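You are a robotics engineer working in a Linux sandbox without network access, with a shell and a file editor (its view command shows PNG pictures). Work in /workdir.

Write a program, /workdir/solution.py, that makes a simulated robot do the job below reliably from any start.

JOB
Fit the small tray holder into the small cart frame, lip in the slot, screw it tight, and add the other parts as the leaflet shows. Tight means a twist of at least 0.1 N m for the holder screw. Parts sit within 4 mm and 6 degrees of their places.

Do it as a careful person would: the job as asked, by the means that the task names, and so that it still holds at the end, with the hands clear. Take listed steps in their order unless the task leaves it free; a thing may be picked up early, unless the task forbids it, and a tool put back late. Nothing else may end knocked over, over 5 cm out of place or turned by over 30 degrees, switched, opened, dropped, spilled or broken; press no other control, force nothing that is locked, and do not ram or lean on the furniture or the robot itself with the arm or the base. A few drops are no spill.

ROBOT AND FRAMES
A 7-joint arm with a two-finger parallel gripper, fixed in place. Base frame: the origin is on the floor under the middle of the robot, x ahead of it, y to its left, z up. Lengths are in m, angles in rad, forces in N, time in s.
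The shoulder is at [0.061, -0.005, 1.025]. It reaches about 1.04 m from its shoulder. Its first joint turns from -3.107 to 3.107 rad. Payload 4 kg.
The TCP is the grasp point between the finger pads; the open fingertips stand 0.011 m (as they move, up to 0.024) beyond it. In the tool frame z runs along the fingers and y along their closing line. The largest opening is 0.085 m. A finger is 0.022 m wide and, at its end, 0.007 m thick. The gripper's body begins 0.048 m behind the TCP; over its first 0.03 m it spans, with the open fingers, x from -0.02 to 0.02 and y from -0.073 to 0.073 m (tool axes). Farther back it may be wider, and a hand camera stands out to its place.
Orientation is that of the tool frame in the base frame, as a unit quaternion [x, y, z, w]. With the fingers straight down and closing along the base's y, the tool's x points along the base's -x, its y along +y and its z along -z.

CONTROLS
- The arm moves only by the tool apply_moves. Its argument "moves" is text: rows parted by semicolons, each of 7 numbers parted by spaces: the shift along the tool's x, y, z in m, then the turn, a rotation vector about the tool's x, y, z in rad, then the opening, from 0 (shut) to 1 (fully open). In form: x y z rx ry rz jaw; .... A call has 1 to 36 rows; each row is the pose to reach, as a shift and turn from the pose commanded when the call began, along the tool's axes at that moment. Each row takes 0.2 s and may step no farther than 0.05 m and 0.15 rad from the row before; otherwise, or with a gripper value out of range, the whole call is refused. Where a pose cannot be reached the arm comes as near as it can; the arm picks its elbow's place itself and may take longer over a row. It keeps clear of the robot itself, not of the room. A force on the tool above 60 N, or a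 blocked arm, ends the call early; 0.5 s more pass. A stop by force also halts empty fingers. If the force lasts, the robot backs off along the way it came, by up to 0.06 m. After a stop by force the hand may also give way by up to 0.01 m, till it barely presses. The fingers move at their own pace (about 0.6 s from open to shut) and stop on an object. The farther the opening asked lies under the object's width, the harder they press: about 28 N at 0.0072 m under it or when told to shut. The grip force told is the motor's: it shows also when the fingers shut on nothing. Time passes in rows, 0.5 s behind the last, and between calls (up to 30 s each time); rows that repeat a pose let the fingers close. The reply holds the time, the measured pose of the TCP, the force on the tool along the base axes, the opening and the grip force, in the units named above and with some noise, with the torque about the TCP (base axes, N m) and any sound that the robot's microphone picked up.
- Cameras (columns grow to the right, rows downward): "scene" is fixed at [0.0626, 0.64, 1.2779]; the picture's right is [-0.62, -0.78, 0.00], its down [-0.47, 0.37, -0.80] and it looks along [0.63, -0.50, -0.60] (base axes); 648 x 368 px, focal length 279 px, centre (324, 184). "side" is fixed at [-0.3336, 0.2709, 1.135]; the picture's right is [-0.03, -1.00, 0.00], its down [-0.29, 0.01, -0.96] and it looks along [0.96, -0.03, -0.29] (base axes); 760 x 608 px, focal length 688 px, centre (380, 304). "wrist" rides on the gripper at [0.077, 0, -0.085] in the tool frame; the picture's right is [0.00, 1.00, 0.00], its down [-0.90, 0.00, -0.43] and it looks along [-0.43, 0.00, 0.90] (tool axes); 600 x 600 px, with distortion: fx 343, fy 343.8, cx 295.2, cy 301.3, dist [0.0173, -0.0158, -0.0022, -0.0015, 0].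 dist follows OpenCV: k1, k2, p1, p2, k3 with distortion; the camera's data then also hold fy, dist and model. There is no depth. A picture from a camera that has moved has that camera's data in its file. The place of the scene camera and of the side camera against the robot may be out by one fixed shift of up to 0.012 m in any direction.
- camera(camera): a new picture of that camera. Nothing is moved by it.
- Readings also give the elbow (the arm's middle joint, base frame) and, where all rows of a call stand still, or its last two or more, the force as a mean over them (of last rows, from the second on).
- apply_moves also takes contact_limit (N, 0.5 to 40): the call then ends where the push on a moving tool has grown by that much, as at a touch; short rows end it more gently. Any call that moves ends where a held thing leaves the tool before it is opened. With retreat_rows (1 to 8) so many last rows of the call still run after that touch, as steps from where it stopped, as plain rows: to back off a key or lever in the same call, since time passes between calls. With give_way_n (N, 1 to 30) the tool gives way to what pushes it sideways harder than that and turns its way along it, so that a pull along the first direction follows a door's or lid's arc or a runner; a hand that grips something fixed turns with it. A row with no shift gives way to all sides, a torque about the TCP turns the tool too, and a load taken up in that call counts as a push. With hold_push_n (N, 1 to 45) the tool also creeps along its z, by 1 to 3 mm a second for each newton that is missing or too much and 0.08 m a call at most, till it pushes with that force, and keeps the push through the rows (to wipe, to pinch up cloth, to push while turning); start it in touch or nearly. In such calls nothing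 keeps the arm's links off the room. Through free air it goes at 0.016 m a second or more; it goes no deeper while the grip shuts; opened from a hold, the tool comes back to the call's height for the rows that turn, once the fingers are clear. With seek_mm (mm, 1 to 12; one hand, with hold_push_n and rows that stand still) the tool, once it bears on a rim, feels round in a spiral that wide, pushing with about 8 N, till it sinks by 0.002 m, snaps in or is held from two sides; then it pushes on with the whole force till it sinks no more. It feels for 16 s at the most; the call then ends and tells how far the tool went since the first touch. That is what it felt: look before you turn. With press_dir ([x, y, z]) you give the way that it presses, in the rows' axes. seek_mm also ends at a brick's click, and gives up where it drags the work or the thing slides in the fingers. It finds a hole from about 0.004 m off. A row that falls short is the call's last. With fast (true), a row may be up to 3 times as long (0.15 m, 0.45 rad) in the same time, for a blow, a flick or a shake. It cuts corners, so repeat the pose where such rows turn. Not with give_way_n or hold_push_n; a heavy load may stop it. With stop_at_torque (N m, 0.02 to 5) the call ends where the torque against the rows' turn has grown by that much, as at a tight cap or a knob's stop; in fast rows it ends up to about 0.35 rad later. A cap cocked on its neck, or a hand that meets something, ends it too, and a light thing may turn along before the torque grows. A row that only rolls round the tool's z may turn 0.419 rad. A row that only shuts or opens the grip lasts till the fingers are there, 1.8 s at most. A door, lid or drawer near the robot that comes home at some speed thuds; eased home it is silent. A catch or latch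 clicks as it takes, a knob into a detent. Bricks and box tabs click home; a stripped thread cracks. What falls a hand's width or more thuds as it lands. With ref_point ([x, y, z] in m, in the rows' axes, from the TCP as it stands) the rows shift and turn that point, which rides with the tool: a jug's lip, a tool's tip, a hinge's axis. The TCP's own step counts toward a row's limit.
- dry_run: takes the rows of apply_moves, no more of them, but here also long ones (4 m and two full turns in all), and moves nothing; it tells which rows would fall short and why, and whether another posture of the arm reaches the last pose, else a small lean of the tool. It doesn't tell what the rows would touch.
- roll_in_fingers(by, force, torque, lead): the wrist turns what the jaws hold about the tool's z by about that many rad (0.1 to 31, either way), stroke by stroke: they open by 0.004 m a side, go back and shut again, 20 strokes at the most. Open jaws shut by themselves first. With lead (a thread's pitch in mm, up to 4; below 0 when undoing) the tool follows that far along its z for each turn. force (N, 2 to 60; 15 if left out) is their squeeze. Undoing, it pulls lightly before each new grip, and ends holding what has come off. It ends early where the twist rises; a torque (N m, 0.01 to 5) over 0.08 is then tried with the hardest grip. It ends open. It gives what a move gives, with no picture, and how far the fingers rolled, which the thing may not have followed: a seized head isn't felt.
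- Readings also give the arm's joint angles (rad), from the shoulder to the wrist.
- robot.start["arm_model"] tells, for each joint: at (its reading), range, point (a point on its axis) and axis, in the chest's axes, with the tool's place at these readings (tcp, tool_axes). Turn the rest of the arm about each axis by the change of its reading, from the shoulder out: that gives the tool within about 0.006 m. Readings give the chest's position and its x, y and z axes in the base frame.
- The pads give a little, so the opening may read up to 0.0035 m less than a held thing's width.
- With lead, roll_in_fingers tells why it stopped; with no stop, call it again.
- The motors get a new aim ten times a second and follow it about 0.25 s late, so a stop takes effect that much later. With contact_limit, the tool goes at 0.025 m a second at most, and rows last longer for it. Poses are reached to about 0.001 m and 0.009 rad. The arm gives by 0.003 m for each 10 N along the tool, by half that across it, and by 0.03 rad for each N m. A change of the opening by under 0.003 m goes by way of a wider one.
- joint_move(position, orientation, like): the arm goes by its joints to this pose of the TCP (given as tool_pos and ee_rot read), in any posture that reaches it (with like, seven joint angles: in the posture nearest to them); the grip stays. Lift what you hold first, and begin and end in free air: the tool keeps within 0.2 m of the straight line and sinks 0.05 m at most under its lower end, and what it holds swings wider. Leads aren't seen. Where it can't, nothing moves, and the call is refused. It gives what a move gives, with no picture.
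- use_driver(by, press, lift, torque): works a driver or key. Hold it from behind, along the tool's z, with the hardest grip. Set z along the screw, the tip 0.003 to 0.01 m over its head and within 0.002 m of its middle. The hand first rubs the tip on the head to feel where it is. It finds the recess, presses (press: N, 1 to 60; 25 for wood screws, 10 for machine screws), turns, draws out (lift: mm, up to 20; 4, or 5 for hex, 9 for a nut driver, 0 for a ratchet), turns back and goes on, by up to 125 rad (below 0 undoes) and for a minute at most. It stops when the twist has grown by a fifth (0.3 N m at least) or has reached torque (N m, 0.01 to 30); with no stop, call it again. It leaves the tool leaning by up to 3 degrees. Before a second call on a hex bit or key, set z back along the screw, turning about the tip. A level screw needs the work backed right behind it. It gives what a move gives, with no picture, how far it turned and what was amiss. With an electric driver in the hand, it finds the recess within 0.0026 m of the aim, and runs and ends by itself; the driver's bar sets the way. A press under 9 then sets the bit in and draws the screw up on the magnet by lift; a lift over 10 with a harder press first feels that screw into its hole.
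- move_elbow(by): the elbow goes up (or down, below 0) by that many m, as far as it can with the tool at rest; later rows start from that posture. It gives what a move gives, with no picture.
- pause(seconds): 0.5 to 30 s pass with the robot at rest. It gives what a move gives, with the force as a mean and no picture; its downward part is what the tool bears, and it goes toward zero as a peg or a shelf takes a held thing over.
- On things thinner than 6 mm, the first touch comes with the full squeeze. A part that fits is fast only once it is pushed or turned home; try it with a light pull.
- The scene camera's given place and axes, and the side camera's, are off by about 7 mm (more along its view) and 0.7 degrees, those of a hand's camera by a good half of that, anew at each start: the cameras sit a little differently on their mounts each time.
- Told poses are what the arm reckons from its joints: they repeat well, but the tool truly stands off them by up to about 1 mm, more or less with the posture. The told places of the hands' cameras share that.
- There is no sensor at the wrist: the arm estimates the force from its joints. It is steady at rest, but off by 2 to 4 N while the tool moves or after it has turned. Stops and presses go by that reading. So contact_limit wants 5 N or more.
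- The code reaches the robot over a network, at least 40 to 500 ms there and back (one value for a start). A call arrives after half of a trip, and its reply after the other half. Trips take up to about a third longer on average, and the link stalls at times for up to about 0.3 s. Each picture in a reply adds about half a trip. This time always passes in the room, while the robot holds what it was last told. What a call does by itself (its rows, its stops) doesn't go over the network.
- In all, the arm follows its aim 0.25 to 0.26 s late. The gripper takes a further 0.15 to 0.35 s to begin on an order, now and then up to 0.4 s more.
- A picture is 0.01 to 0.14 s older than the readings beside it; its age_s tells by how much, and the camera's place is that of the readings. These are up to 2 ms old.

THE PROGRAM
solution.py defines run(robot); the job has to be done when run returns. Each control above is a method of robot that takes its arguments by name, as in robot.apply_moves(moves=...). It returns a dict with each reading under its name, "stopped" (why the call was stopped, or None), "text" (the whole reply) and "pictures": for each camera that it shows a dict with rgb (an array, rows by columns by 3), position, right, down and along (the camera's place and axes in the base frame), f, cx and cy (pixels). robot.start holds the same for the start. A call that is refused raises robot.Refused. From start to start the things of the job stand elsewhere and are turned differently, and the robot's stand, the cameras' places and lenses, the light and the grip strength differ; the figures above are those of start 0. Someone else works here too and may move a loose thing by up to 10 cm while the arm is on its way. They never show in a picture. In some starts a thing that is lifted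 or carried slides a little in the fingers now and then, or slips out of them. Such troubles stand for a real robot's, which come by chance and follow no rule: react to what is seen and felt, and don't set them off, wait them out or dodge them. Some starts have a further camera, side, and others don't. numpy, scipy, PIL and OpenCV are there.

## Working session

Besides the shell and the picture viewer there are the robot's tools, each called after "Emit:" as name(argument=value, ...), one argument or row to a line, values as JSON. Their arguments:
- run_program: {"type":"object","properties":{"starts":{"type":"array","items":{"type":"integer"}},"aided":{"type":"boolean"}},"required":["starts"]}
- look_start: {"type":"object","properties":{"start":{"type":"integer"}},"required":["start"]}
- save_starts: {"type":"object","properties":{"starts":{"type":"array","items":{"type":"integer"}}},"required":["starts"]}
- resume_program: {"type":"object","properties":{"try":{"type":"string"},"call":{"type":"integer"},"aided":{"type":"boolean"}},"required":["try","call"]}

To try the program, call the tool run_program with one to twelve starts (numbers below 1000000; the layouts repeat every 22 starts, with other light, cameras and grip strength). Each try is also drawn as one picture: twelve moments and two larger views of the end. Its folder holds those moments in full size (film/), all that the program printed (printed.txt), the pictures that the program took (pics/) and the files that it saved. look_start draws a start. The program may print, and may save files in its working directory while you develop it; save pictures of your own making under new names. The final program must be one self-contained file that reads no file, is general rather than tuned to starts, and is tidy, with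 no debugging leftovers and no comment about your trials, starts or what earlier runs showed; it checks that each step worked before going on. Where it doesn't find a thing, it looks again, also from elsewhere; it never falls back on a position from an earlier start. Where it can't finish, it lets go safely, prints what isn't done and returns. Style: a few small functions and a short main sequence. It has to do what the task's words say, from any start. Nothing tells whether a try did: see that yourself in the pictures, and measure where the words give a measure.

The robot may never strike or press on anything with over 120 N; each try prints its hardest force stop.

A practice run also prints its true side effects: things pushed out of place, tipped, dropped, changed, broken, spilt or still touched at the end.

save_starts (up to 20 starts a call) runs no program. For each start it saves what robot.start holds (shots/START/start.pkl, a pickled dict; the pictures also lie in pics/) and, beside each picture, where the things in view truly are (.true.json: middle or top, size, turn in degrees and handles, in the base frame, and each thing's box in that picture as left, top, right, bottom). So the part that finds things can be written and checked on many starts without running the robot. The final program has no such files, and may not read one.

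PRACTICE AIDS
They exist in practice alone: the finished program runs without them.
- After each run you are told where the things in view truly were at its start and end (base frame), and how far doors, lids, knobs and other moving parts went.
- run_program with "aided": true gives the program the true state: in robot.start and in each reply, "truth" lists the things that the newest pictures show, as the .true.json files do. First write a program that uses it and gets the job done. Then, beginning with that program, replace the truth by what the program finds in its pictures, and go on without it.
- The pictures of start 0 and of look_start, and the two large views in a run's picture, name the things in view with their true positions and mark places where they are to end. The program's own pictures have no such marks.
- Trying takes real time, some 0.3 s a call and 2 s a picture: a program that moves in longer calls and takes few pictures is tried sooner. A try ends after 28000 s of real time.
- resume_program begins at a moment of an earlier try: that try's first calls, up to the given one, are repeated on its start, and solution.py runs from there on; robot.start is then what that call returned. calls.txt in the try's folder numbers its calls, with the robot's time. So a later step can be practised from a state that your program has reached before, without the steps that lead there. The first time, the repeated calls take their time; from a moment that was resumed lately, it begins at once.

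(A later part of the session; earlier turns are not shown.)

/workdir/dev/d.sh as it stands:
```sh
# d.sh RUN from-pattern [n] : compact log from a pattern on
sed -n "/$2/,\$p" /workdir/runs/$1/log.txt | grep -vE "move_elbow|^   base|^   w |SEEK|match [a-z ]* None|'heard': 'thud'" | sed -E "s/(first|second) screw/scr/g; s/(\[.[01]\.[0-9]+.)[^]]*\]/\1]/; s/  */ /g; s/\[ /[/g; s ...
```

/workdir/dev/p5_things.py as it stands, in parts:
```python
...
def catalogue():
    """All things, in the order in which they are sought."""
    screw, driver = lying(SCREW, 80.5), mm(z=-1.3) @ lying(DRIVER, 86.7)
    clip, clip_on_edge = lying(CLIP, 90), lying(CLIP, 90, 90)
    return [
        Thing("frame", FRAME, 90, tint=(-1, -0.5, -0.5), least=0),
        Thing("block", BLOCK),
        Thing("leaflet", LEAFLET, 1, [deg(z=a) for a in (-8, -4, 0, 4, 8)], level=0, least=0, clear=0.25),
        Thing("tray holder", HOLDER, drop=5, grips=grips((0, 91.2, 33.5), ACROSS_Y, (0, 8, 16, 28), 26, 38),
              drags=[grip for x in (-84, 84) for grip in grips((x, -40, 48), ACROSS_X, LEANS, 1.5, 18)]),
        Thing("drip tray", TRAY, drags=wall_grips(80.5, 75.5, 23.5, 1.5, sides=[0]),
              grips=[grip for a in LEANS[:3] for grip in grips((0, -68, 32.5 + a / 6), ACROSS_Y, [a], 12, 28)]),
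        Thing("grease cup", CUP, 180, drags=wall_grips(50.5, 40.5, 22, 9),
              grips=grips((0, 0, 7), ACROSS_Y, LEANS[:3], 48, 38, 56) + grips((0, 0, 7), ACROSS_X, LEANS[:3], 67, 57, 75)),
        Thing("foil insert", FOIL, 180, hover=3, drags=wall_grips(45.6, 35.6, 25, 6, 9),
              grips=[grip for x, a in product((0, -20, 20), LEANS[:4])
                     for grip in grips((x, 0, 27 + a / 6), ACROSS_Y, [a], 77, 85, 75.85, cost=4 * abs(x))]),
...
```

```bash
cd /workdir; sed -n '1,/does not go down/p' runs/061_start82/log.txt | grep -v "SEEK\|move_elbow" | cut -c1-260 | tail -60; cat runs/061_start82/printed.txt | tail -30 | cut -c1-300; ls runs/061_start82 | head -30
```

```text
== find the parts @0 t=0 cpu=0
   match leaflet [-69.  175.4   0. ] y-3 t0.0 0.87/0.17 alt [-45.8 165.9   0. ] y10 t0.0 0.24/0.10 
   match tray holder [-291.2  -86.8    0. ] y0 t0.0 0.84/0.49  
   match drip tray [268.6 110.6   0. ] y75 t0.0 0.96/0.57 alt [263.   89.8   0. ] y75 t0.0 0.52/0.43 
   match grease cup [ 280.1 -128.9    0. ] y151 t0.0 1.00/0.66 alt [ 453.1 -121.2    0. ] y1 t0.0 0.41/0.54 
   match foil insert [ 449.4 -122.9    0. ] y0 t0.0 0.96/0.59  
   match screwdriver [-448.8   32.8    4.7] y-85 t86.7 0.84/0.44 alt [-432.3 -273.7    4.7] y91 t86.7 0.26/0.40 
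   match strainer [ -98.6 -171.5    0. ] y1 t0.0 0.95/0.46  
   match hose clip [-155.9   17.1    0. ] y21 t0.0 0.94/0.47 alt [-141.3   -0.7    8.7] y115 t90.0 0.43/0.34 
   match first screw [-80.7  42.5   0. ] y-2 t0.0 0.89/0.38 alt [-49.2 122.7   0. ] y1 t0.0 0.88/0.36 
   match second screw [-49.2 122.7   0. ] y1 t0.0 0.88/0.36  
 F [ 581.2 -308.   740.    -0.    -0.  -135. ] M [-2.9 -1.7 -4.1  0.2  0.3 -0.4]
== clear the frame @39 t=65 cpu=23
  @39 pick first screw [-80.7  42.5   0. ] y-2 t0.0 roll/lean [54. -0. 30.] w 10.6
   @42 confirm first screw 0.93 moved [ 0.4  0.3 -0.   0.   0.   0.7] [-80.4  42.7  -0. ] y-1 t0.0 TRUE d[-0.8  0.2  0. ] t0
   w 10.8 f 21.1
   @49 hold first screw w10.8 [] [ 0.  0. -0.  0. -0. -0.] TRUE d[-1.7  0.2 -0.1] t2
  @49 over [-303.4  100.3    4. ] y-30 t0.0 roll/lean [11.  0. 30.]
   @51 hold first screw w10.8 [] [-0. -0. -0. -0. -0. -0.] TRUE d[-0.7 -0.4 -0.4] t2
   base 0.99 [0.5 0.2]
   release at [-303.1  100.2    4.2] y-30 t0.3
   @56 confirm first screw 0.76 moved [ 0.3  0.9 -0.   0.   0.  -0.4] [-302.1  100.8    4. ] y-30 t0.0 TRUE d[-1.9 -0.7  0. ] t0
  @57 pick second screw [-49.2 122.7   0. ] y1 t0.0 roll/lean [165. -15.  -0.] w 12.568650307939356
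   @63 confirm second screw 0.76 moved [-253.1  -19.6    4.     0.     0.   -30.9] [-49.2 122.7   0. ] y1 t0.0 
    @66 apply_moves [-45.  133.8  31.5] [9.9, -6.2, -3.4] 0.022 {'stopped': 'stopped in row 17: the force on the tool changed by as much '}
   w 10.4 f 21.1
    @68 apply_moves [-42.6 132.8  30.8] [30.4, -21.0, -0.8] 0.0104 {'stopped': 'stopped in row 2: the force on the tool changed by as much a'}
    @69 apply_moves [-42.4 132.6  33.5] [30.2, -20.1, -7.0] 0.0104 {'stopped': 'stopped in row 5: the force on the tool changed by as much a'}
    @70 apply_moves [-41.3 132.1  37.4] [29.3, -19.6, -5.3] 0.0104 {'stopped': 'stopped in row 5: the force on the tool changed by as much a'}
    @71 apply_moves [-40.8 131.7  41.9] [25.3, -19.3, -2.2] 0.0104 {'stopped': 'stopped in row 5: the force on the tool changed by as much a'}
   @77 hold second screw w10.4 ['0.79', '0.77', '0.79', '1.00', '0.44', '0.92', '0.86', '0.63', '0.34', '0.83', '0.79', '0.83', '0.79', '0.64', '0.57'] [-1.8  1.1  0.5  2.1 11.5  2.2] TRUE d[-0.7  0.3  0.2] t12
   @79 hold second screw w10.4 ['0.95', '0.84', '0.95', '0.69', '0.65', '0.96', '0.95', '0.71', '0.38', '0.79', '0.80', '0.94', '0.77', '0.73', '0.74'] [-0.2  0.1  0.   0.2 -1.3 -0.9] TRUE d[-0.5  0.6  0.1] t3
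  @79 over [144.6 -15.8   2. ] y-89 t0.0 roll/lean [89. -5.  2.]
   @81 hold second screw w10.4 ['0.93', '0.83', '0.86', '0.91', '0.53', '0.88', '0.90', '0.69', '0.00', '0.00', '0.91', '0.91', '0.82', '0.86', '0.91'] [ 0.1 -0.   0.  -0.1  0.1  0.3] TRUE d[-1.4  0.   0.6] t3
   release at [144.  -15.6   1.8] y-89 t0.2
   @86 confirm second screw 0.91 moved [-2.1 -2.2 25.5 -7.7 10.7  1.2] [144.6 -15.8   2. ] y-89 t0.0 
   match second screw [144.9 -15.6   0. ] y135 t0.0 0.97/0.39 alt [143.6 -16.   22. ] y-47 t0.0 0.59/0.39 TRUE d[-1.2  0.6  0. ] t0
== fit the holder @95 t=208 cpu=35
  @95 pick tray holder [-291.2  -86.8    0. ] y0 t0.0 roll/lean [53. -0.  8.] w 26
   @98 confirm tray holder 0.91 moved [ 0.9 -0.1  0.   0.   0.   0.1] [-290.2  -86.9    0. ] y0 t0.0 TRUE d[-0.9 -0.5  0.4] t0
   w 26.0 f 20.9
   @106 hold tray holder w26.0 ['0.89', '0.90', '0.61', '0.48', '0.68', '0.90', '0.90', '0.74', '0.65', '0.41', '0.69', '0.90', '0.84', '0.56', '0.46'] [-0.1  0.4 -0.5  0.9  0.2  0.2] TRUE d[-1.8  0.2 -0.6] t1
  @106 over [-0.  0. 47.] y0 t0.0 roll/lean [77.  1.  8.]
   @108 hold tray holder w26.0 ['0.85', '0.85', '0.60', '0.40', '0.67', '0.85', '0.85', '0.85', '0.66', '0.45', '0.65', '0.85', '0.85', '0.55', '0.37'] [ 0.4 -0.5 -0.1 -0.   0.1  0.1] TRUE d[-1.4  0.5 -0.3] t0
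   base 0.96 [ 0.3 -0.2]
    @110 apply_moves [  3.4  92.9 111.4] [-0.1, -0.9, -3.1] 0.026 {'stopped': 'stopped in row 11: the force on the tool changed by as much '}
    @111 apply_moves [  3.   93.4 111.3] [-2.1, 1.5, -3.1] 0.026 {'stopped': 'stopped in row 5: the force on the tool changed by as much a'}
   @113 hold tray holder w26.0 ['0.86', '0.87', '0.70', '0.39', '0.68', '0.87', '0.86', '0.86', '0.67', '0.38', '0.69', '0.86', '0.87', '0.60', '0.42'] [ 0.3  0.3 -0.   0.1 -0.   0. ] TRUE d[-1.4 -0.2 -1. ] t0
   base 0.94 [0.  0.3]
    @115 apply_moves [  3.5  92.7 111.5] [0.2, 2.3, -2.1] 0.026 {'stopped': 'stopped in row 11: the force on the tool changed by as much '}
    @116 apply_moves [  3.5  92.8 111.4] [-1.8, 1.7, -2.4] 0.026 {'stopped': 'stopped in row 5: the force on the tool changed by as much a'}
   @119 hold tray holder w26.0 ['0.94', '0.93', '0.64', '0.46', '0.67', '0.88', '0.94', '0.88', '0.66', '0.41', '0.67', '0.88', '0.88', '0.56', '0.42'] [ 0.2  0.  -0.1 -0.  -0.1  0. ] TRUE d[-1.8  0.8 -0.9] t1
   base 0.94 [ 0.  -0.2]
    @121 apply_moves [  5.3  91.9 111.6] [-2.4, 2.1, -2.7] 0.026 {'stopped': 'stopped in row 11: the force on the tool changed by as much '}
    @122 apply_moves [  5.4  92.5 111.5] [0.0, 0.7, -2.9] 0.026 {'stopped': 'stopped in row 5: the force on the tool changed by as much a'}
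   @124 hold tray holder w26.0 ['0.93', '0.88', '0.65', '0.44', '0.67', '0.88', '0.88', '0.88', '0.66', '0.46', '0.66', '0.94', '0.88', '0.54', '0.41'] [-0.1  0.1 -0.3  0.1 -0.1 -0. ] TRUE d[-1.9  0.7 -0. ] t0
   base 0.96 [0. 0.]
    @126 apply_moves [  0.7  93.1 115.1] [-1.8, 0.2, -2.8] 0.026 {'stopped': 'stopped in row 9: the force on the tool changed by as much a'}
    @127 apply_moves [  0.9  93.  114.8] [-1.2, -1.6, -3.1] 0.026 {'stopped': 'stopped in row 5: the force on the tool changed by as much a'}
  @127 FAULT the tray holder does not go down into its place 
END calls 525 ['@127 the tray holder does not go down into its place', '@183 the tray holder does not go down into its place', '@236 the tray holder does not go down into its place', '@292 the tray holder does not go down into its place', '@346 the tray holder does not go down into its place', '@402
calls.txt
cases.pkl
film
film.png
log.txt
pics
printed.txt
solution.py
state_000.pkl
state_039.pkl
state_095.pkl
```

```bash
cd /workdir; cat dev/p2_shapes.py; cat dev/dbg.py
```

```text
FRAME = Shape(
    [box(-120, 120, -115, -86, 81.7, 83.7), box(-120, 120, -115, -113, 57, 83.7),
     box(-120, 120, 92.5, 115, 81.7, 83.7), box(-120, 120, 113, 115, 10.5, 83.7)]
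    + mirrored(box(94.8, 120, -84.3, 84.3, 82, 84), box(118, 120, -100, 100, 10.5, 84),
               *mirrored(box(120, 122, 94, 117, 0, 110), box(99, 122, 115, 117, 0, 110), axis=1)),
    marks=[ring(3, 83.4, -58, -99), ring(3, 83.4, 58, -99), ring(4.1, 84, 106, 0), oblong(-21, 21, 101.2, 105.8, 83.4),
           [(26, 103.5, 83.7), (35.7, 109, 83.7), (35.7, 98, 83.7)]],
    faint=mirrored(*mirrored(box(122, 144, 94, 114, 0, 5), axis=1)))
HOLDER = Shape(
    [box(-85, 85, 78.3, 104.2, 37.7, 39.4), box(-85, 85, 78.3, 80, 37.7, 52.6)]
    + mirrored(box(-65.5, 65.5, 40.2, 48, 0, 1.5), axis=1)
    + mirrored(box(83.5, 85, -74, 80, 37.7, 57.3), box(65.5, 85, -80.7, 80, 37.7, 39.4),
               box(46.3, 85, -111.2, -80.7, 37.7, 39.4), box(68.4, 83, -79.5, -78, 37.7, 46),
               box(64, 65.5, -48, 48, 0, 39.4), box(50.5, 65.5, -48, 48, 0, 1.5)),
    marks=[ring(4, 39.2, -58, -99.2), ring(4, 39.2, 58, -99.2), oblong(-72.5, -32, 86.4, 98.5, 39.4)],
    faint=[box(-19, 19, 102.7, 104.2, 26, 38)])
CUP = Shape(flange(46.8, 36.8, 55, 45, 28.3, 30), faint=pan(40.7, 31.5, 48, 38, 28.3))
FOIL = Shape(marks=[rim(48.5, 38.5, 33), rim(42.7, 32.7, 33)],
             faint=flange(42.7, 32.7, 48.5, 38.5, 32, 33) + pan(38.3, 28.3, 43.7, 33.7, 32))
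TRAY = Shape([box(-23.2, 23.2, -73.2, -62.8, 22, 45.3)],
             marks=[rim(81, 76, 31), rim(60.7, 57.6, 21.9), rim(38, 36, 2.2), ring(10.3, 2.2)],
             faint=pan(39, 37, 61.7, 58.6, 21) + flange(60.7, 57.6, 81, 76, 20.5, 21.9) + flange(80, 75, 81, 76, 21, 31))
SCREW = Shape([ring(5, 16) + ring(5, 20) + ring(4.6, 21.9), ring(2.3, 0) + ring(2.85, 0.8) + ring(2.85, 16)],
              marks=[ring(4.6, 22)], step=1.5)
STRAINER = Shape([ring(20, 7) + ring(20, 9), ring(6.6, 9) + ring(6.6, 27) + ring(5.8, 28)],
                 faint=[ring(8, 0) + ring(8, 7)], step=2)
CLIP = Shape([box(-8.7, 8.7, -13.7, 13.7, 8.6, 17), ring(3.3, 0) + ring(3.3, 8.6)]
             + mirrored(box(-8.7, 8.7, 8, 13.7, 17, 34.5), box(-8.7, 8.7, 5, 13.7, 29.3, 34.5), axis=1), step=2)
BLOCK = Shape(marks=[rim(100.3, 26.3, 14), ring(9.8, 14, 68), ring(4.2, 14, 18), ring(3, 14, -28), ring(3, 14, -72)],
              faint=[box(-100, 100, -26, 26, 0, 14), *(ring(4, 14, x, y) + ring(4, 17.1, x, y) for x, y in ((93, 19), (-93, -19)))])
DRIVER = Shape([ring(0.5, 0) + ring(2.5, 3) + ring(2.5, 103), handle((8, 103), (12, 105.5), (12.6, 110), (12.2, 127)),
                handle((12.2, 127), (14.2, 135), (15.8, 147), (16.3, 165), (16.3, 188), (15.7, 197), (12.6, 201.5), (6, 204.3))],
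               marks=[ring(2.7, 15), handle((12.4, 127)), handle((16.5, 187.8))], step=3)
LEAFLET = Shape(marks=[[(-210, 0, 1), (210, 0, 1), (210, 134, 265), (-210, 134, 265)]],
                faint=[oblong(-210, 210, 0, 200, 0) + oblong(-210, 210, 135, 140, 265)], step=10)
SURROUNDS = Shape(faint=mirrored(box(596, 900, -500, 450, -2, 0))
                  + [box(-600, 600, -500, -242, -2, 0), box(-900, 900, 455, 700, 0, 900), box(332, 850, 302, 455, 0, 150)], step=30)




# ---- dev only
import pickle,time,traceback,sys,os
np.set_printoptions(suppress=True,precision=1,linewidth=200)
W=None; LAST={}
def P6(T): return np.r_[T[:3,3]*1000,turn_of(T)/DEG]
def FP(T):
    U=inv(W.frame.pose)@T; return '%s y%.0f t%.1f'%((U[:3,3]*1000).round(1),np.arctan2(U[1,0],U[0,0])/DEG if abs(U[2,2])>.5 else np.arctan2(U[1,2],U[0,2])/DEG,np.arccos(min(1,abs(U[2,2])))/DEG)
class Spy:
    def __init__(s,r): s.r=r; s.n=0; s.start=r.start; s.Refused=r.Refused
    def __getattr__(s,k):
        def f(**kw):
            try: o=getattr(s.r,k)(**kw)
            except s.Refused as e: print('  @%d REFUSED'%s.n,k,e); FAULTS.append('@%d refused %s'%(s.n,k)); raise
            s.n+=1; LAST.update(o); LAST['n']=s.n
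            if k in('roll_in_fingers','use_driver','move_elbow') or o.get('stopped') or 'seek_mm' in kw or any('sound' in q or 'heard' in q for q in o):
                print('    @%d'%s.n,k,(apply(inv(W.frame.pose),o['tool_pos'])*1000).round(1) if 'tool_pos' in o and W.frame.pose is not None else '',o.get('ft_force'),o.get('grip_width'),{q:(v[:150 if k!='apply_moves' or q!='stopped' else 60] if isinstance(v,str) else v) for q,v in o.items() if v is not None and 'in row' not in q and q not in ('text','truth','pictures','elbow','chest axes','chest position','joint angles','ee_rot',"joints allow a turn about the tool's z of",'tool_pos','ft_force','wrist_torque','grip_width','gripper_force','mean force','stops so far','clock')})
            return o
        return f
def truth(th):
    key={'first screw':'r screw','second screw':'r screw','screwdriver':'driver'}.get(th.name,th.name)
    c=apply(th.pose,th.shape.middle); L=[t for t in LAST.get('truth',[]) if key in t['name']]
    if not L: return ''
    t=min(L,key=lambda t:norm(t['centre']-c)); return 'TRUE d%s t%d'%(((t['centre']-c)@W.frame.pose[:3,:3]*1000).round(1),t['tilt'])
_fit=fit
def fit(*a,**k):
    r=_fit(*a,**k); LAST.setdefault('shares',[]).append(r); return r
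def wrap_(cls,name,after=None,before=None):
    f=getattr(cls,name)
    def g(s,*a,**k):
        b=before(s,*a,**k) if before else None
        try: r=None; r=f(s,*a,**k); return r
        finally:
            if after: after(s,b,r,*a,**k)
    setattr(cls,name,g)
wrap_(Bench,'confirm',lambda s,b,r,th,*a,**k:print('   @%d confirm'%LAST['n'],th.name,'%.2f'%LAST['shares'][-1][1],'moved',P6(inv(b)@LAST['shares'][-1][0]),FP(th.pose),truth(th)),lambda s,th,*a,**k:th.pose)
def _h(s,b,r,*a,**k):
    th,g=b; print('   @%d hold'%LAST['n'],th.name,'w%.1f'%s.arm.width,['%.2f'%q[1] for q in LAST['shares'][1:]],P6(g.tool@inv(s.grip.tool)),truth(th))
def _hb(s,*a,**k): LAST['shares']=[(np.eye(4),0)]; return s.held,s.grip
wrap_(Worker,'check_hold',_h,_hb)
wrap_(Worker,'pick',lambda s,b,r,*a,**k:print('   w %.1f f %.1f'%(s.arm.width,LAST['gripper_force'])),lambda s,th,g,*a,**k:print('  @%d pick'%LAST.get('n',0),th.name,FP(th.pose),'roll/lean',(polar(th.pose@g.tool)[3:]/DEG).round(),'w',g.width))
wrap_(Worker,'approach',lambda s,b,r,*a,**k:print('  @%d over'%LAST['n'],FP(r[0]),'roll/lean',(polar(r[0]@s.grip.tool)[3:]/DEG).round()) if r else 0)
wrap_(Worker,'release',None,lambda s,goal,*a,**k:print('   release at',FP(s.arm.at@inv(s.grip.tool))))
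wrap_(Bench,'seek',lambda s,b,r,th:print('  @%d SEEK'%LAST['n'],th.name,FP(th.pose) if th.pose is not None else None))
def _stop(s,th):
    if len(FAULTS)>=MAXF: raise RuntimeError('dev stop')
wrap_(Bench,'seek',None,_stop)
wrap_(Bench,'take_stock',lambda s,b,r:print(' F',P6(s.frame.pose),'M',P6(s.arm.mount)) if s.frame.pose is not None else 0)
CASES=[]
def case(kind,s,th): CASES.append(dict(kind=kind,n=LAST['n'],name=th.name,mount=s.arm.mount.copy(),at=s.arm.at,width=s.arm.width,poses=[t.pose for t in s.things],truth=LAST.get('truth'),tool=s.grip.tool if s.grip else None))
wrap_(Bench,'confirm',None,lambda s,th,*a,**k:(case('confirm',s,th),CASES[-1].update(n=LAST['n']+1)))
wrap_(Worker,'line_up',lambda s,b,r,goal,base,h:print('   base %.2f'%LAST['shares'][-1][1],P6(inv(goal)@r)[:2]) if base and r is not None else 0)
wrap_(Worker,'check_hold',None,lambda s,*a,**k:(case('hold',s,s.held),CASES[-1].update(n=LAST['n']+1)))
_bm=best_match
def best_match(th,found,*a):
    found=sorted(found,key=lambda m:-m[1]**2*m[2]); m=_bm(th,found,*a); alt=[r for r in found if not m or norm((r[0]-m[0])[:3,3])>.02]
    if m or alt: print('   match',th.name,FP(m[0])+' %.2f/%.2f'%m[1:] if m else None,'alt %s %.2f/%.2f'%(FP(alt[0][0]),*alt[0][1:3]) if alt else '',truth(NS(name=th.name,shape=th.shape,pose=m[0])) if m and len(a[0])<4 else '')
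    return m
from types import SimpleNamespace as NS
_se=search
def search(th,p,f,V,O):
    r=_se(th,p,f,V,O); case('search',W,th); CASES[-1].update(n0=CAMS[-len(V)]-1,point=p,fell=f,seats=th.seats,match=r and tuple(r)); return r
CAMS=[]
wrap_(Arm,'look',lambda s,b,r:CAMS.append(LAST['n']))
_F=Fault.__init__
FAULTS=[]
def _fi(s,*a): _F(s,*a); print('  @%d FAULT'%LAST.get('n',0),*a,(np.round(LAST['joint angles'],2).tolist(),LAST.get('text','')[:300]) if 'reach' in str(a[0]) else ''); FAULTS.append('@%d %s'%(LAST.get('n',0),str(a[0])[:60]))
Fault.__init__=_fi
_steps=steps; _run=run
def steps(w):
    global W; W=w; L=_steps(w)
    if STATE:
        st=pickle.loads(STATE); w.arm.mount[:]=st['mount']; w.arm.opening=min(85,w.arm.width); w.robot.n=st['n']
        for t,d in zip(w.things,st['things']): t.__dict__.update(d)
        w.__dict__.update(st['extra'])
        L=L[[n for n,_ in L].index(st['step']):]
    def mk(n,f):
        def g():
            print('== %s @%d t=%.0f cpu=%.0f'%(n,w.robot.n,LAST.get('clock',0),time.process_time()))
            pickle.dump(dict(step=n,n=w.robot.n,mount=w.arm.mount,things=[{k:v for k,v in t.__dict__.items() if k in('pose','seated','home','seats')} for t in w.things],extra={}),open('state_%03d.pkl'%w.robot.n,'wb'))
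            f()
        return g
    return [(n,mk(n,f)) for n,f in L if not any(k in n for k in SKIP)]
def run(robot):
    import contextlib
    with open('log.txt','w') as f, contextlib.redirect_stdout(f): run2(robot)
    print('END calls',LAST['n'],RESULT or FAULTS)
RESULT=[]
def run2(robot):
    if 'tool_pos' not in robot.start: robot.start.update(robot.pause(seconds=.5))
    try: _run(Spy(robot))
    except Exception: print('\n'.join(l for l in traceback.format_exc().splitlines() if '^' not in l and ' in g' not in l and 'r=None' not in l)[-350:]); FAULTS.append('CRASH')
    pickle.dump(CASES,open('cases.pkl','wb')); print('END calls',LAST['n'],'cpu %.0f'%time.process_time(),FAULTS)
```

```bash
cd /workdir; for r in runs/061_start* runs/058_start*; do echo -n "$(basename $r) "; sed -n '/== fit the holder/,/== put in the first/p' $r/log.txt | grep -E "over \[-?0|release at \[ *-?[0-9]\.|apply_moves" | tail -4 | sed -E "s/\{.*//; s/  */ /g" | tr '\n' '|' | cut -c1-250; echo; done
```

```text
061_start124  @74 apply_moves [ 0.1 91.8 109.3] [-0.3, 3.0, 0.6] 0.026 | release at [-0.3 0.1 51.7] y-0 t0.1|

061_start125  @136 over [-0. 0. 47.] y0 t0.0 roll/lean [110. 1. 0.]| @140 apply_moves [ 0.2 91.6 108.7] [0.2, 0.5, -2.0] 0.026 | release at [ 0.1 0.9 50.8] y0 t0.1|

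061_start126  @148 apply_moves [ 4.3 91.6 145. ] [-0.2, 0.6, -0.9] 0.0 | @171 over [-0. 0. 47.] y0 t0.0 roll/lean [77. 1. 8.]| @175 apply_moves [ 3.6 91.2 110.6] [-1.5, 0.4, -2.3] 0.026 | release at [-0.1 0.6 52.5] y-0 t0.3|

061_start127  @100 apply_moves [ -0.5 92.5 108.7] [-0.2, -0.2, -2.5] 0.0259 | release at [-0.7 0.5 51.2] y-0 t0.3|

061_start128  @93 apply_moves [ -0.1 92.1 109. ] [-1.5, -0.4, -2.3] 0.0259 | release at [ 0.3 0.2 51. ] y0 t0.3|

061_start129  @71 apply_moves [ -0.1 93.1 109.3] [-1.2, 0.6, -1.2] 0.0258 | release at [ 1. 1.1 51. ] y0 t0.6|

061_start130  @87 apply_moves [-285.7 27.6 82.4] [-0.1, 0.2, -1.5] 0.0 | @109 over [-0. 0. 47.] y0 t0.0 roll/lean [-75. -0. -0.]| @113 apply_moves [ 0.6 91.8 108.6] [0.3, -0.3, -4.0] 0.026 | release at [-0.1 1. 50.6] y-0 t0.8|

061_start131  @68 over [-0. 0. 47.] y-0 t0.0 roll/lean [-66. -0. -0.]| release at [ 0.2 1.1 51.1] y0 t0.4|

061_start132  @89 apply_moves [ -0.5 91.3 108.9] [-1.1, -0.4, -1.7] 0.026 | release at [-0.2 0.7 51.4] y-0 t0.2|

061_start16  @123 over [-0. 0. 47.] y-0 t0.0 roll/lean [77. 0. 8.]| @127 apply_moves [ 3.7 91.4 109.5] [-1.9, 2.7, -2.1] 0.026 | release at [ 0.3 0.5 51.9] y0 t0.2|

061_start38  @138 apply_moves [ 3.6 92. 110. ] [-0.9, 1.2, -2.4] 0.0259 | @143 apply_moves [ 3.2 92.4 110. ] [-0.9, -0.3, -2.1] 0.0259 | @144 apply_moves [ 3.2 92.7 110. ] [-1.9, 1.7, -3.0] 0.0259 | release at [-0. 1.6 52.9] y0 t0.3|

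061_start82  @503 apply_moves [ 5.3 92.6 111.3] [0.4, 3.9, -2.1] 0.026 | @504 apply_moves [ 5.2 93.1 111.3] [-1.1, 1.6, -2.4] 0.026 | @508 apply_moves [ 1.6 93.1 114.4] [-1.4, -0.2, -3.4] 0.026 | @509 apply_moves [ 0.6 92.8 115.3] [-2.0, -1.5, -3.2] 0.026 |

058_start112 
058_start113  @88 over [-0. 0. 47.] y-0 t0.0 roll/lean [100. 1. -0.]| @92 apply_moves [ -0.3 92.3 108.9] [-1.1, 1.3, -2.0] 0.026 | release at [ 0.1 1.2 50.6] y0 t0.4|

058_start114  @73 apply_moves [ -0.6 94.3 110.2] [-1.8, 0.9, -1.4] 0.026 | release at [-0.3 0.6 51.9] y0 t0.2|

058_start115  release at [ 0.7 1.1 51.1] y-0 t0.7|

058_start116  @79 apply_moves [ -0.2 91.3 109. ] [0.5, -0.2, -1.9] 0.026 | release at [-1.2 0.1 51.4] y0 t0.4|

058_start117  release at [ 0.2 1.4 50.4] y0 t0.7|

058_start118  @140 apply_moves [ -1.8 92.9 108.7] [-0.7, 0.5, -2.6] 0.0259 | release at [-0.3 0.9 51.4] y-0 t0.3|

058_start119  @94 apply_moves [ -0.3 92.2 109.1] [-0.1, 2.4, -1.9] 0.026 | release at [-0.6 0.6 51.3] y-0 t0.3|

058_start120  @74 apply_moves [ 1.2 91.6 108.5] [-1.4, -1.1, -3.1] 0.0259 | release at [-0.6 1. 50.4] y-0 t0.6|

058_start121  @91 apply_moves [ 0.3 91.9 108.9] [-0.4, -1.3, -2.5] 0.026 | release at [ 0.7 0.9 50.5] y0 t0.4|

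058_start122  @100 apply_moves [ -0.5 91.9 108.9] [-3.1, 0.0, -2.7] 0.026 | release at [-0.1 0.9 51.3] y-0 t0.6|

058_start123  @70 over [-0. -0. 47.] y-0 t0.0 roll/lean [101. 0. -1.]| @74 apply_moves [ -0.1 92.1 109. ] [0.2, -0.1, -2.4] 0.0261 | release at [ 0.4 1.3 50.8] y0 t0.4|
```

```bash
cd /workdir; sed -i 's/Thing("tray holder", HOLDER, drop=5, /Thing("tray holder", HOLDER, hover=1.5, drop=5, /' dev/p5_things.py; sh dev/d.sh 061_start124 "== tighten" 90 200
```

```text
== tighten the screws @160 t=652 cpu=31
 @160 pick screwdriver [-355 3 4] y-90 t86 [-52 -0 60] w 33
 @167 confirm screwdriver 0.85 [-355 2 4] y-90 t86 TRUE d[-0 2 4] t0
 @175 REFUSED joint_move it found no way there; nothing moved
 @176 hold screwdriver w33 [0.73] [-0 0 -1 0 -0 1] TRUE d[0 2 1] t58
 @181 hold screwdriver w33 [0.87] [0 -0 -0 -0 0 1] TRUE d[-0 1 6] t2
 @181 over [-355 2 4] y-90 t86 [-54 3 60]
 @183 hold screwdriver w33 [0.87] [0 -0 0 0 -0 0] TRUE d[0 1 5] t3
 release at [-356 3 5] y-90 t87.1
 @189 confirm screwdriver 0.88 [-357 2 4] y-90 t86 TRUE d[-1] t0
 match screwdriver [-358 3 4] y-90 t86 0.96/0.46 alt [-361 -201 4] y94 t86 0.23/0.46 TRUE d[-0] t0
 @200 pick screwdriver [-358 3 4] y-90 t86 [-52 -0 60] w 33
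 @207 confirm screwdriver 0.84 [-357 1 4] y-90 t86 TRUE d[-1 2 4] t0
 @215 REFUSED joint_move it found no way there; nothing moved
 @216 hold screwdriver w33 [0.81] [0 0 -1 0 -0 1] TRUE d[0 3 2] t58
 @221 hold screwdriver w33 [0.93] [1 -0 0 -0 -0 1] TRUE d[-0 1 6] t1
 @221 over [-357 1 4] y-90 t86 [-54 4 60]
 @223 hold screwdriver w33 [0.89] [-0 0 -0 0 0 1] TRUE d[-0 1 5] t2
 release at [-358 1 5] y-90 t86.9
 @229 confirm screwdriver 0.91 [-358 1 4] y-90 t86 TRUE d[-1 2 4] t0
 match screwdriver [-359 2 4] y-90 t86 0.95/0.45 alt [-347 -303 4] y94 t86 0.25/0.39 TRUE d[-0] t0
 @240 pick screwdriver [-359 2 4] y-90 t86 [-52 0 60] w 33
 @247 confirm screwdriver 0.87 [-358 0 4] y-90 t86 TRUE d[-1 2 4] t0
 @259 FAULT the screwdriver left the fingers 
 @259 hold screwdriver w0 [0.22] [-0 -0 0 -0 -0 0] TRUE d[-252 3 -208] t22
 match screwdriver [-150 107 4] y-89 t86 0.91/0.48 alt [-119 105 4] y-99 t86 0.32/0.40 TRUE d[1 0 4] t22
 @320 FAULT the hand cannot get at the screwdriver 
 match hose clip [-193 179 0] y-96 t0 0.92/0.63 alt [-194 180 34] y85 t0 0.71/0.63 TRUE d[0] t0
 @327 pick hose clip [-193 179 0] y84 t0 [64 0 0] w 17.4
 @330 confirm hose clip 0.00 [-193 179 0] y84 t0 TRUE d[-63 44 -8] t90
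 @330 FAULT the hose clip is not where it was 
 match hose clip [-240 225 8] y-174 t90 0.86/0.58 alt [-283 221 8] y6 t90 0.57/0.58 TRUE d[0] t90
 @341 pick hose clip [-240 225 8] y-174 t90 [6 -0 22] w 38.41000682813154
 @344 confirm hose clip 0.91 [-239 225 8] y-173 t90 TRUE d[0 0 0] t90
 @351 hold hose clip w38 [0.85] [-0 -0 -0 0 0 1] TRUE d[0 -0 0] t89
 @351 over [-298 167 10] y-174 t90 [1 0 23]
 @353 hold hose clip w38 [0.89] [-0 -0 0 -0 0 -0] TRUE d[0 1 0] t88
 release at [-298 168 10] y-174 t89.9
 @358 confirm hose clip 0.79 [-298 168 10] y-173 t90 TRUE d[0] t90
 match hose clip [-298 168 8] y-175 t90 0.86/0.60 alt [-322 188 8] y-84 t90 0.52/0.60 TRUE d[1] t90
 match screwdriver [-150 107 4] y-89 t86 0.83/0.47 alt [-141 -103 4] y87 t86 0.33/0.40 TRUE d[1 0 4] t22
 @373 FAULT the hand cannot get at the screwdriver 
 match screwdriver [-150 107 4] y-89 t86 0.85/0.48 alt [-141 -103 4] y87 t86 0.32/0.40 TRUE d[1 0 4] t22
 @380 FAULT the hand cannot get at the screwdriver 
 match screwdriver [-150 107 4] y-89 t86 0.83/0.48 alt [-141 -103 4] y87 t86 0.31/0.40 TRUE d[1 0 4] t22
 @387 FAULT the hand cannot get at the screwdriver 
 match screwdriver [-150 107 4] y-89 t86 0.84/0.47 alt [-141 -103 4] y87 t86 0.32/0.39 TRUE d[1 0 4] t22
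 @394 FAULT the hand cannot get at the screwdriver 
Stopped: the hand cannot get at the screwdriver. Not done: tighten the screws, put the screwdriver back, hang in the cup, lay in the foil insert, lay on the drip tray, put in the strainer, push in the
END calls 395 cpu 103 [@175 refused joint_move, @215 refused joint_move, @259 the screwdriver left the fingers, @320 the hand cannot get at the screwdriver, @330 the hose clip is not where it was, @37
```

View /workdir/runs/061_start124/film.png

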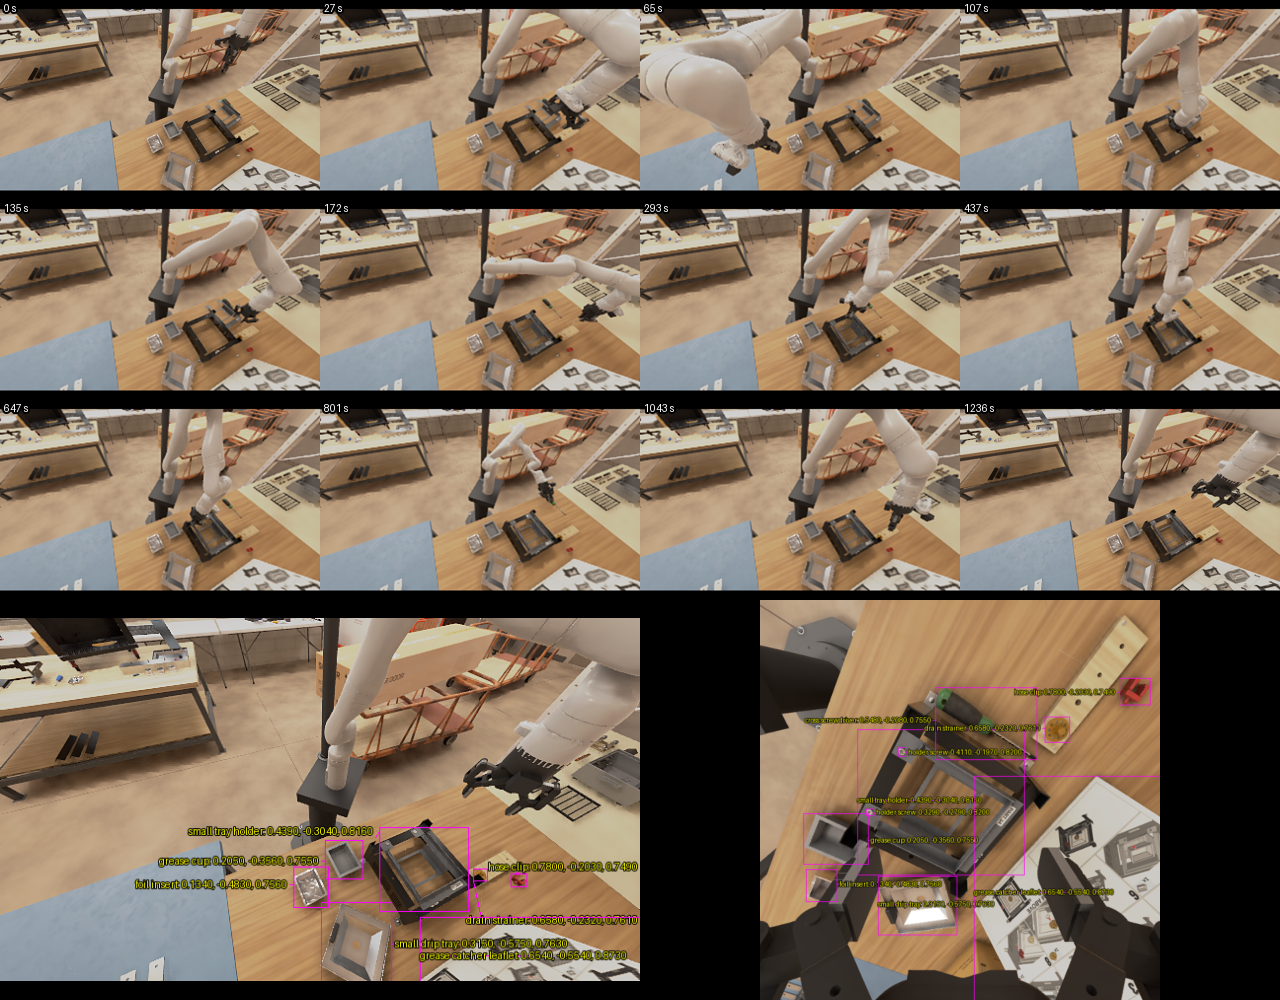

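```bash
cd /workdir; sed -n '170,178p;250,260p' runs/061_start124/calls.txt | cut -c1-420; sed -n '/== tighten/,/REFUSED/p' runs/061_start124/log.txt | cut -c1-300
```

```text
170 677.2 s apply_moves
171 682.0 s apply_moves
172 683.2 s apply_moves
173 685.6 s apply_moves
174 688.9 s apply_moves
175 689.9 s apply_moves
176 690.1 s camera
177 691.7 s apply_moves
178 694.9 s apply_moves
250 857.6 s apply_moves
251 862.4 s apply_moves
252 863.6 s apply_moves
253 866.0 s apply_moves
254 868.8 s apply_moves
255 869.8 s apply_moves
256 876.6 s joint_move
257 877.8 s apply_moves
258 879.0 s apply_moves
259 879.1 s camera
260 881.1 s apply_moves
== tighten the screws @160 t=652 cpu=31
  @160 pick screwdriver [-355.8    3.5    4.7] y-90 t86.7 roll/lean [-52.  -0.  60.] w 33
    @164 move_elbow [-357.5 -200.7  141.7] [-4.8, 2.1, -2.8] 0.0499 {'out of reach, approached as far as the arm can': 'row 1'}
   @167 confirm screwdriver 0.85 moved [ 0.1  0.3  1.2 -0.1 -0.   0. ] [-355.6    2.3    4.7] y-90 t86.7 TRUE d[-0.8  2.1  4.4] t0
   w 33.6 f 24.0
  @175 REFUSED joint_move it found no way there; nothing moved
```

```bash
cd /workdir; sh dev/d.sh 061_start128 "== push in" 70 200; cat dev/why.py; cat dev/dv.py | head -70
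```

```text
== push in the hose clip @428 t=1209 cpu=66
 @428 pick hose clip [-143 -81 0] y124 t0 [-76 -0 20] w 31
 @432 confirm hose clip 0.95 [-143 -81 0] y124 t0 TRUE d[0 -0 -0] t0
 @437 apply_moves [-194 -94 168] [-0.7,] 0 {stopped: the held thing left the tool; the commande}
 @437 FAULT the held thing left the tool; the commanded pose is now the measured one 
 @438 FAULT the hose clip left the fingers 
 @438 hold hose clip w0 [0.05] [0 -0 0 0 0 0] TRUE d[-27 -82 -130] t90
 match hose clip [-230 -167 8] y-22 t90 0.90/0.48 alt [-219 -195 8] y67 t90 0.52/0.48 TRUE d[0] t90
 @448 pick hose clip [-230 -167 8] y-22 t90 [57 -0 60] w 27.4
 @453 confirm hose clip 0.84 [-228 -169 8] y-23 t90 TRUE d[-1] t90
 @462 REFUSED joint_move it found no way there; nothing moved
 @463 hold hose clip w28 [0.69] [-1 0 -2 -0 7 1] TRUE d[0 -0 -1] t32
 @464 FAULT the hose clip cannot be put there as it is held 
 @465 hold hose clip w28 [0.82] [0 -0 -0 0 -0 0] TRUE d[0 -0 -1] t32
 @466 FAULT the hose clip cannot be put there as it is held 
 @470 apply_moves [-252 50 47] [0.8, 1.6, 1] 0.0281 {stopped: force
 @471 apply_moves [-252 50 47] [-0.1,] 0.0281 {stopped: force
 match hose clip [-257 54 8] y-58 t90 0.84/0.56 alt [-228 47 8] y-150 t90 0.46/0.56 TRUE d[0] t90
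 @483 pick hose clip [-257 54 8] y-58 t90 [20 -0 0] w 27.4
 @487 confirm hose clip 0.79 [-257 54 8] y-58 t90 TRUE d[0] t90
 @495 hold hose clip w28 [0.84] [-0 -0 0 -0 0 3] TRUE d[0 -0 -0] t90
 @495 over [-263 48 8] y-28 t90 [50 4 -0]
 @497 hold hose clip w28 [0.87] [0 0 0 0 -0 -1] TRUE d[-0 0 0] t90
 release at [-264 49 9] y-28 t89.9
 @502 confirm hose clip 0.86 [-264 49 8] y-29 t90 TRUE d[0] t90
 match hose clip [-264 50 8] y-29 t90 0.78/0.57 alt [-255 20 8] y63 t90 0.45/0.57 TRUE d[0] t90
 @512 pick hose clip [-264 50 8] y-29 t90 [51 -0 42] w 27.4
 @515 confirm hose clip 0.91 [-262 49 8] y-29 t90 TRUE d[-1] t90
 @517 apply_moves [-208 20 58] [-0.6,] 0.0389 {stopped: force
 @518 apply_moves [-210 20 57] [1.4, 0.7, 0] 0.0389 {stopped: force
 @518 FAULT something is in the way to the hose clip 
 match hose clip [-264 50 8] y-29 t90 0.84/0.56 alt [-235 58 8] y-119 t90 0.47/0.56 TRUE d[0] t90
 @528 pick hose clip [-264 50 8] y-29 t90 [51 -0 42] w 27.4
 @531 confirm hose clip 0.87 [-262 48 8] y-29 t90 TRUE d[-1] t90
 @533 apply_moves [-209 19 58] [1.7, 0.4, 2] 0.0396 {stopped: force
 @534 apply_moves [-210 20 57] [-1.5,] 0.0396 {stopped: force
 @534 FAULT something is in the way to the hose clip 
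 match hose clip [-264 50 8] y-29 t90 0.83/0.56 alt [-256 20 8] y61 t90 0.56/0.56 TRUE d[0] t90
 @544 pick hose clip [-264 50 8] y-29 t90 [51 -0 42] w 27.4
 @547 confirm hose clip 0.95 [-262 48 8] y-29 t90 TRUE d[-1] t90
 @549 apply_moves [-209 19 58] [-2.5, 0.4, 1] 0.0389 {stopped: force
 @550 apply_moves [-209 19 57] [1.8, 0.2, -0] 0.0389 {stopped: force
 @550 FAULT something is in the way to the hose clip 
 match hose clip [-264 50 8] y-29 t90 0.83/0.57 alt [-257 21 8] y60 t90 0.51/0.57 TRUE d[0] t90
 @559 pick hose clip [-264 50 8] y-29 t90 [51 -0 42] w 27.4
 @562 confirm hose clip 0.86 [-262 49 8] y-29 t90 TRUE d[-1] t90
 @564 apply_moves [-209 19 58] [1.1, 1.2, 0] 0.0396 {stopped: force
 @565 apply_moves [-209 20 57] [-0.1,] 0.0396 {stopped: force
 @565 FAULT something is in the way to the hose clip 
 match hose clip [-264 50 8] y-29 t90 0.85/0.57 alt [-256 21 8] y62 t90 0.53/0.57 TRUE d[0] t90
 @575 pick hose clip [-264 50 8] y-29 t90 [51 -0 42] w 27.4
 @578 confirm hose clip 0.83 [-262 48 8] y-29 t90 TRUE d[-1] t90
 @580 apply_moves [-209 19 58] [-0.9,] 0.0396 {stopped: force
 @581 apply_moves [-210 19 58] [-1.7,] 0.0396 {stopped: force
 @581 FAULT something is in the way to the hose clip 
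 match hose clip [-264 50 8] y-29 t90 0.79/0.57 alt [-258 21 8] y58 t90 0.44/0.57 TRUE d[0] t90
 @590 pick hose clip [-264 50 8] y-29 t90 [50 -0 42] w 27.4
 @593 confirm hose clip 0.87 [-262 48 8] y-29 t90 TRUE d[-1] t90
 @595 apply_moves [-209 20 58] [-0.6,] 0.0396 {stopped: force
 @596 apply_moves [-209 20 58] [0.1, 0.2, -0] 0.0396 {stopped: force
 @596 FAULT something is in the way to the hose clip 
Stopped: something is in the way to the hose clip. Not done: push in the hose clip.
END calls 599 cpu 165 [@303 the screwdriver does not sit as it should, @399 the held thing left the tool; the commande, @400 the strainer left the fingers, @437 stopped in row 8: the held thing left t
exec(open('/workdir/dev/dv.py').read())
import collections
def why(t,T,g,C):
    O=oth(C,t); tool=T@g.tool; e=hand(np.eye(4),max(g.free,g.width))
    if strain(tool)==np.inf: return 'reach'
    if lowest(hand(np.eye(4),g.width),tool)<BENCH_Z+.3*MM: return 'bench'
    h=hits(e,[tool@STAND_OFF,mm(z=g.margin)@tool],C,t,g.margin)
    if h: return 'hand '+','.join(h)
    return 'ok' if access(t,T,g,O,False).cost<1e9 else 'lift' if access(t,T,g,O,False,False).cost<1e9 else 'come'
for r in ('051_start83','051_start89','051_start75'):
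    c=searches(r,first=False)[-1]; t=c.thing; t.pose=t.spun(c.match[0]); print(c.tag,P6(inv(c.F)@t.pose),apply(inv(c.F),c.p)*1000,hits([(t.shape,t.pose)],[np.eye(4)]*2,c.C,t,0))
    G={'grips':t.grips,'var':list(variants(t.shape,t.grips)),'drags':t.drags}
    if t.parking is not None: G.update(all=t.rough_grips(c.F,*FROM_ALL_SIDES),wall=t.rough_grips(c.F,*ALONG_A_WALL))
    for k,v in G.items(): print('  ',k,dict(collections.Counter(why(t,t.pose,g,c.C) for g in v)))
import sys,glob,json,pickle,time; sys.path.insert(0,'/workdir/dev')
from util import load,save,gam
from mont import mont
for _f in sorted(glob.glob('/workdir/dev/p[0-9]*_*.py')): exec(compile(open(_f).read(),_f,'exec'))
np.set_printoptions(suppress=True,precision=2,linewidth=170)
def P6(T): return np.r_[T[:3,3]*1000,turn_of(T)/DEG]
def overlay(v,items,crop=None,s=2,g=0.7,others=()):
    im=cv2.resize(gam(v.rgb,g)[:,:,::-1],None,fx=s,fy=s,interpolation=cv2.INTER_CUBIC); allp=[]
    for sh,T in items:
        i=sh.outline(apply(inv(T),v.camera[:3,3])); P=apply(T,sh.points[i]); P=P[v.sees(P,others)]
        for u in (v.project(P)+.5)*s-.5: cv2.circle(im,(int(u[0]*8),int(u[1]*8)),7,(0,255,0),-1,cv2.LINE_AA,3); allp.append(u)
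    if crop:
        c=(np.min(allp,0)+np.max(allp,0))/2 if allp else (300*s,200*s); im=cv2.getRectSubPix(im,crop,(float(int(c[0]))+.5,float(int(c[1]))+.5))
    return im
def edge_report(sh,T,views,minn=12,others=()):
    G={}
    for v in views:
        pts,ac,fo,st=v.edges(sh,T,3,others); px=v.project(apply(T,pts)); miss=((fo-px)*ac).sum(1)
        push=np.stack([((v.project(apply(T,pts+e*1e-5))-px)*ac).sum(1)/1e-2 for e in np.eye(3)],1)
        for p,a,m,s in zip(pts,push,miss,st):
            t=sh.tangents[norm(sh.points-p).argmin()]
            if abs(t).max()<0.9999 or s<0.04: continue
            k=tuple('*' if abs(t[i])>.5 else '%.1f'%(p[i]*1000) for i in range(3)); G.setdefault(k,[]).append(np.r_[a,m])
    for k in sorted(G):
        A=np.array(G[k])
        if len(A)<minn: continue
        w=np.ones(len(A))
        for _ in range(6):
            H=(A[:,:3].T*w)@A[:,:3]+np.eye(3)*0.01*len(A); x=np.linalg.solve(H,(A[:,:3].T*w)@A[:,3]); w=1/(1+((A[:,3]-A[:,:3]@x)/.5)**2)
        print('   %-22s n=%d'%(','.join(k),len(A)),x.round(1),end='\n')
from truth import *
from types import SimpleNamespace as NS
CAM=np.array([[0,-.903,-.43,.077],[1,0,0,0],[0,-.43,.903,-.085],[0,0,0,1]])
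def vload(f,M,w=85):
    v=View(load(f),M); v.tool=v.told@inv(CAM); v.blockers=hand(v.tool,w)[:1]; return v
def wpics(run): return sorted(glob.glob('/workdir/runs/%s/pics/*wrist.png'%run),key=lambda f:int(f.split('/')[-1].split('_')[0]))
def cases(run):
    run=glob.glob('/workdir/runs/'+run)[0]
    cams=[int(l.split()[0]) for l in open(run+'/calls.txt') if l.split()[-1]=='camera'][::-1]; P=wpics(run.split('/')[-1])[::-1]; C=catalogue(); out=[]
    for c in pickle.load(open(glob.glob(run+'/**/cases.pkl',recursive=True)[0],'rb')):
        c=NS(**c)
        if c.n not in cams or c.kind=='search': continue
        c.file=P[cams.index(c.n)]; c.run=run.split('/')[-1]; i=[t.name for t in C].index(c.name); c.thing=C[i]; c.shape=C[i].shape
        c.T=c.poses[i] if c.kind=='confirm' else c.at@inv(c.tool); c.F=c.poses[0]
        c.others=[(t.shape,T) for t,T in zip(C,c.poses) if T is not None and t is not C[i]]+[(SURROUNDS,c.F)]
        c.view=lambda c=c: View(load(c.file),c.mount.copy(),hand(c.at,c.width)[:1]); out.append(c)
    return out
def tile(ims,cols,f='/tmp/m.png'):
    while len(ims)%cols: ims.append(ims[0]*0)
    cv2.imwrite(f,np.vstack([np.hstack(ims[i:i+cols]) for i in range(0,len(ims),cols)]))
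def lab(im,t): im=np.ascontiguousarray(im); cv2.putText(im,t,(3,14),0,.5,(0,255,255),1); return im
def pics(run,ns,M,w=85):
    run=glob.glob('/workdir/runs/'+run)[0].split('/')[-1]
    cams=[int(l.split()[0]) for l in open('/workdir/runs/%s/calls.txt'%run) if l.split()[-1]=='camera'][::-1]; P=wpics(run)[::-1]
    return [vload(P[cams.index(n)],M,w) for n in ns if n in cams]
def state(run,k=1): return pickle.load(open(sorted(glob.glob('/workdir/runs/%s/state_*.pkl'%run))[k],'rb'))
def world(run,k=-1):
    c=pickle.load(open('/workdir/runs/%s/cases.pkl'%run,'rb'))[k]; C=catalogue()
    for t,T in zip(C,c['poses']): t.pose=T
    return C
def oth(C,t): return [(u.shape,u.pose) for u in C if u is not t and u.pose is not None]+[(SURROUNDS,C[0].pose)]
def hits(bodies,path,C,t,m=1.5): return [u.name[-6:] for u in C if u is not t and u.pose is not None and collides(bodies,path,[(u.shape,u.pose)],m)]
def searches(pat,name='',first=True):
    out=[]
    for run in sorted(glob.glob('/workdir/runs/'+pat)):
        run=run.split('/')[-1]; C=catalogue(); seen=[]
        for c in pickle.load(open('/workdir/runs/%s/cases.pkl'%run,'rb')):
            c=NS(**c)
            if c.kind!='search' or not c.fell or name not in c.name: continue
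            i=[t.name for t in C].index(c.name); c.C=catalogue(); c.run=run; c.thing=c.C[i]; c.shape=c.thing.shape; c.F=c.poses[0]
```

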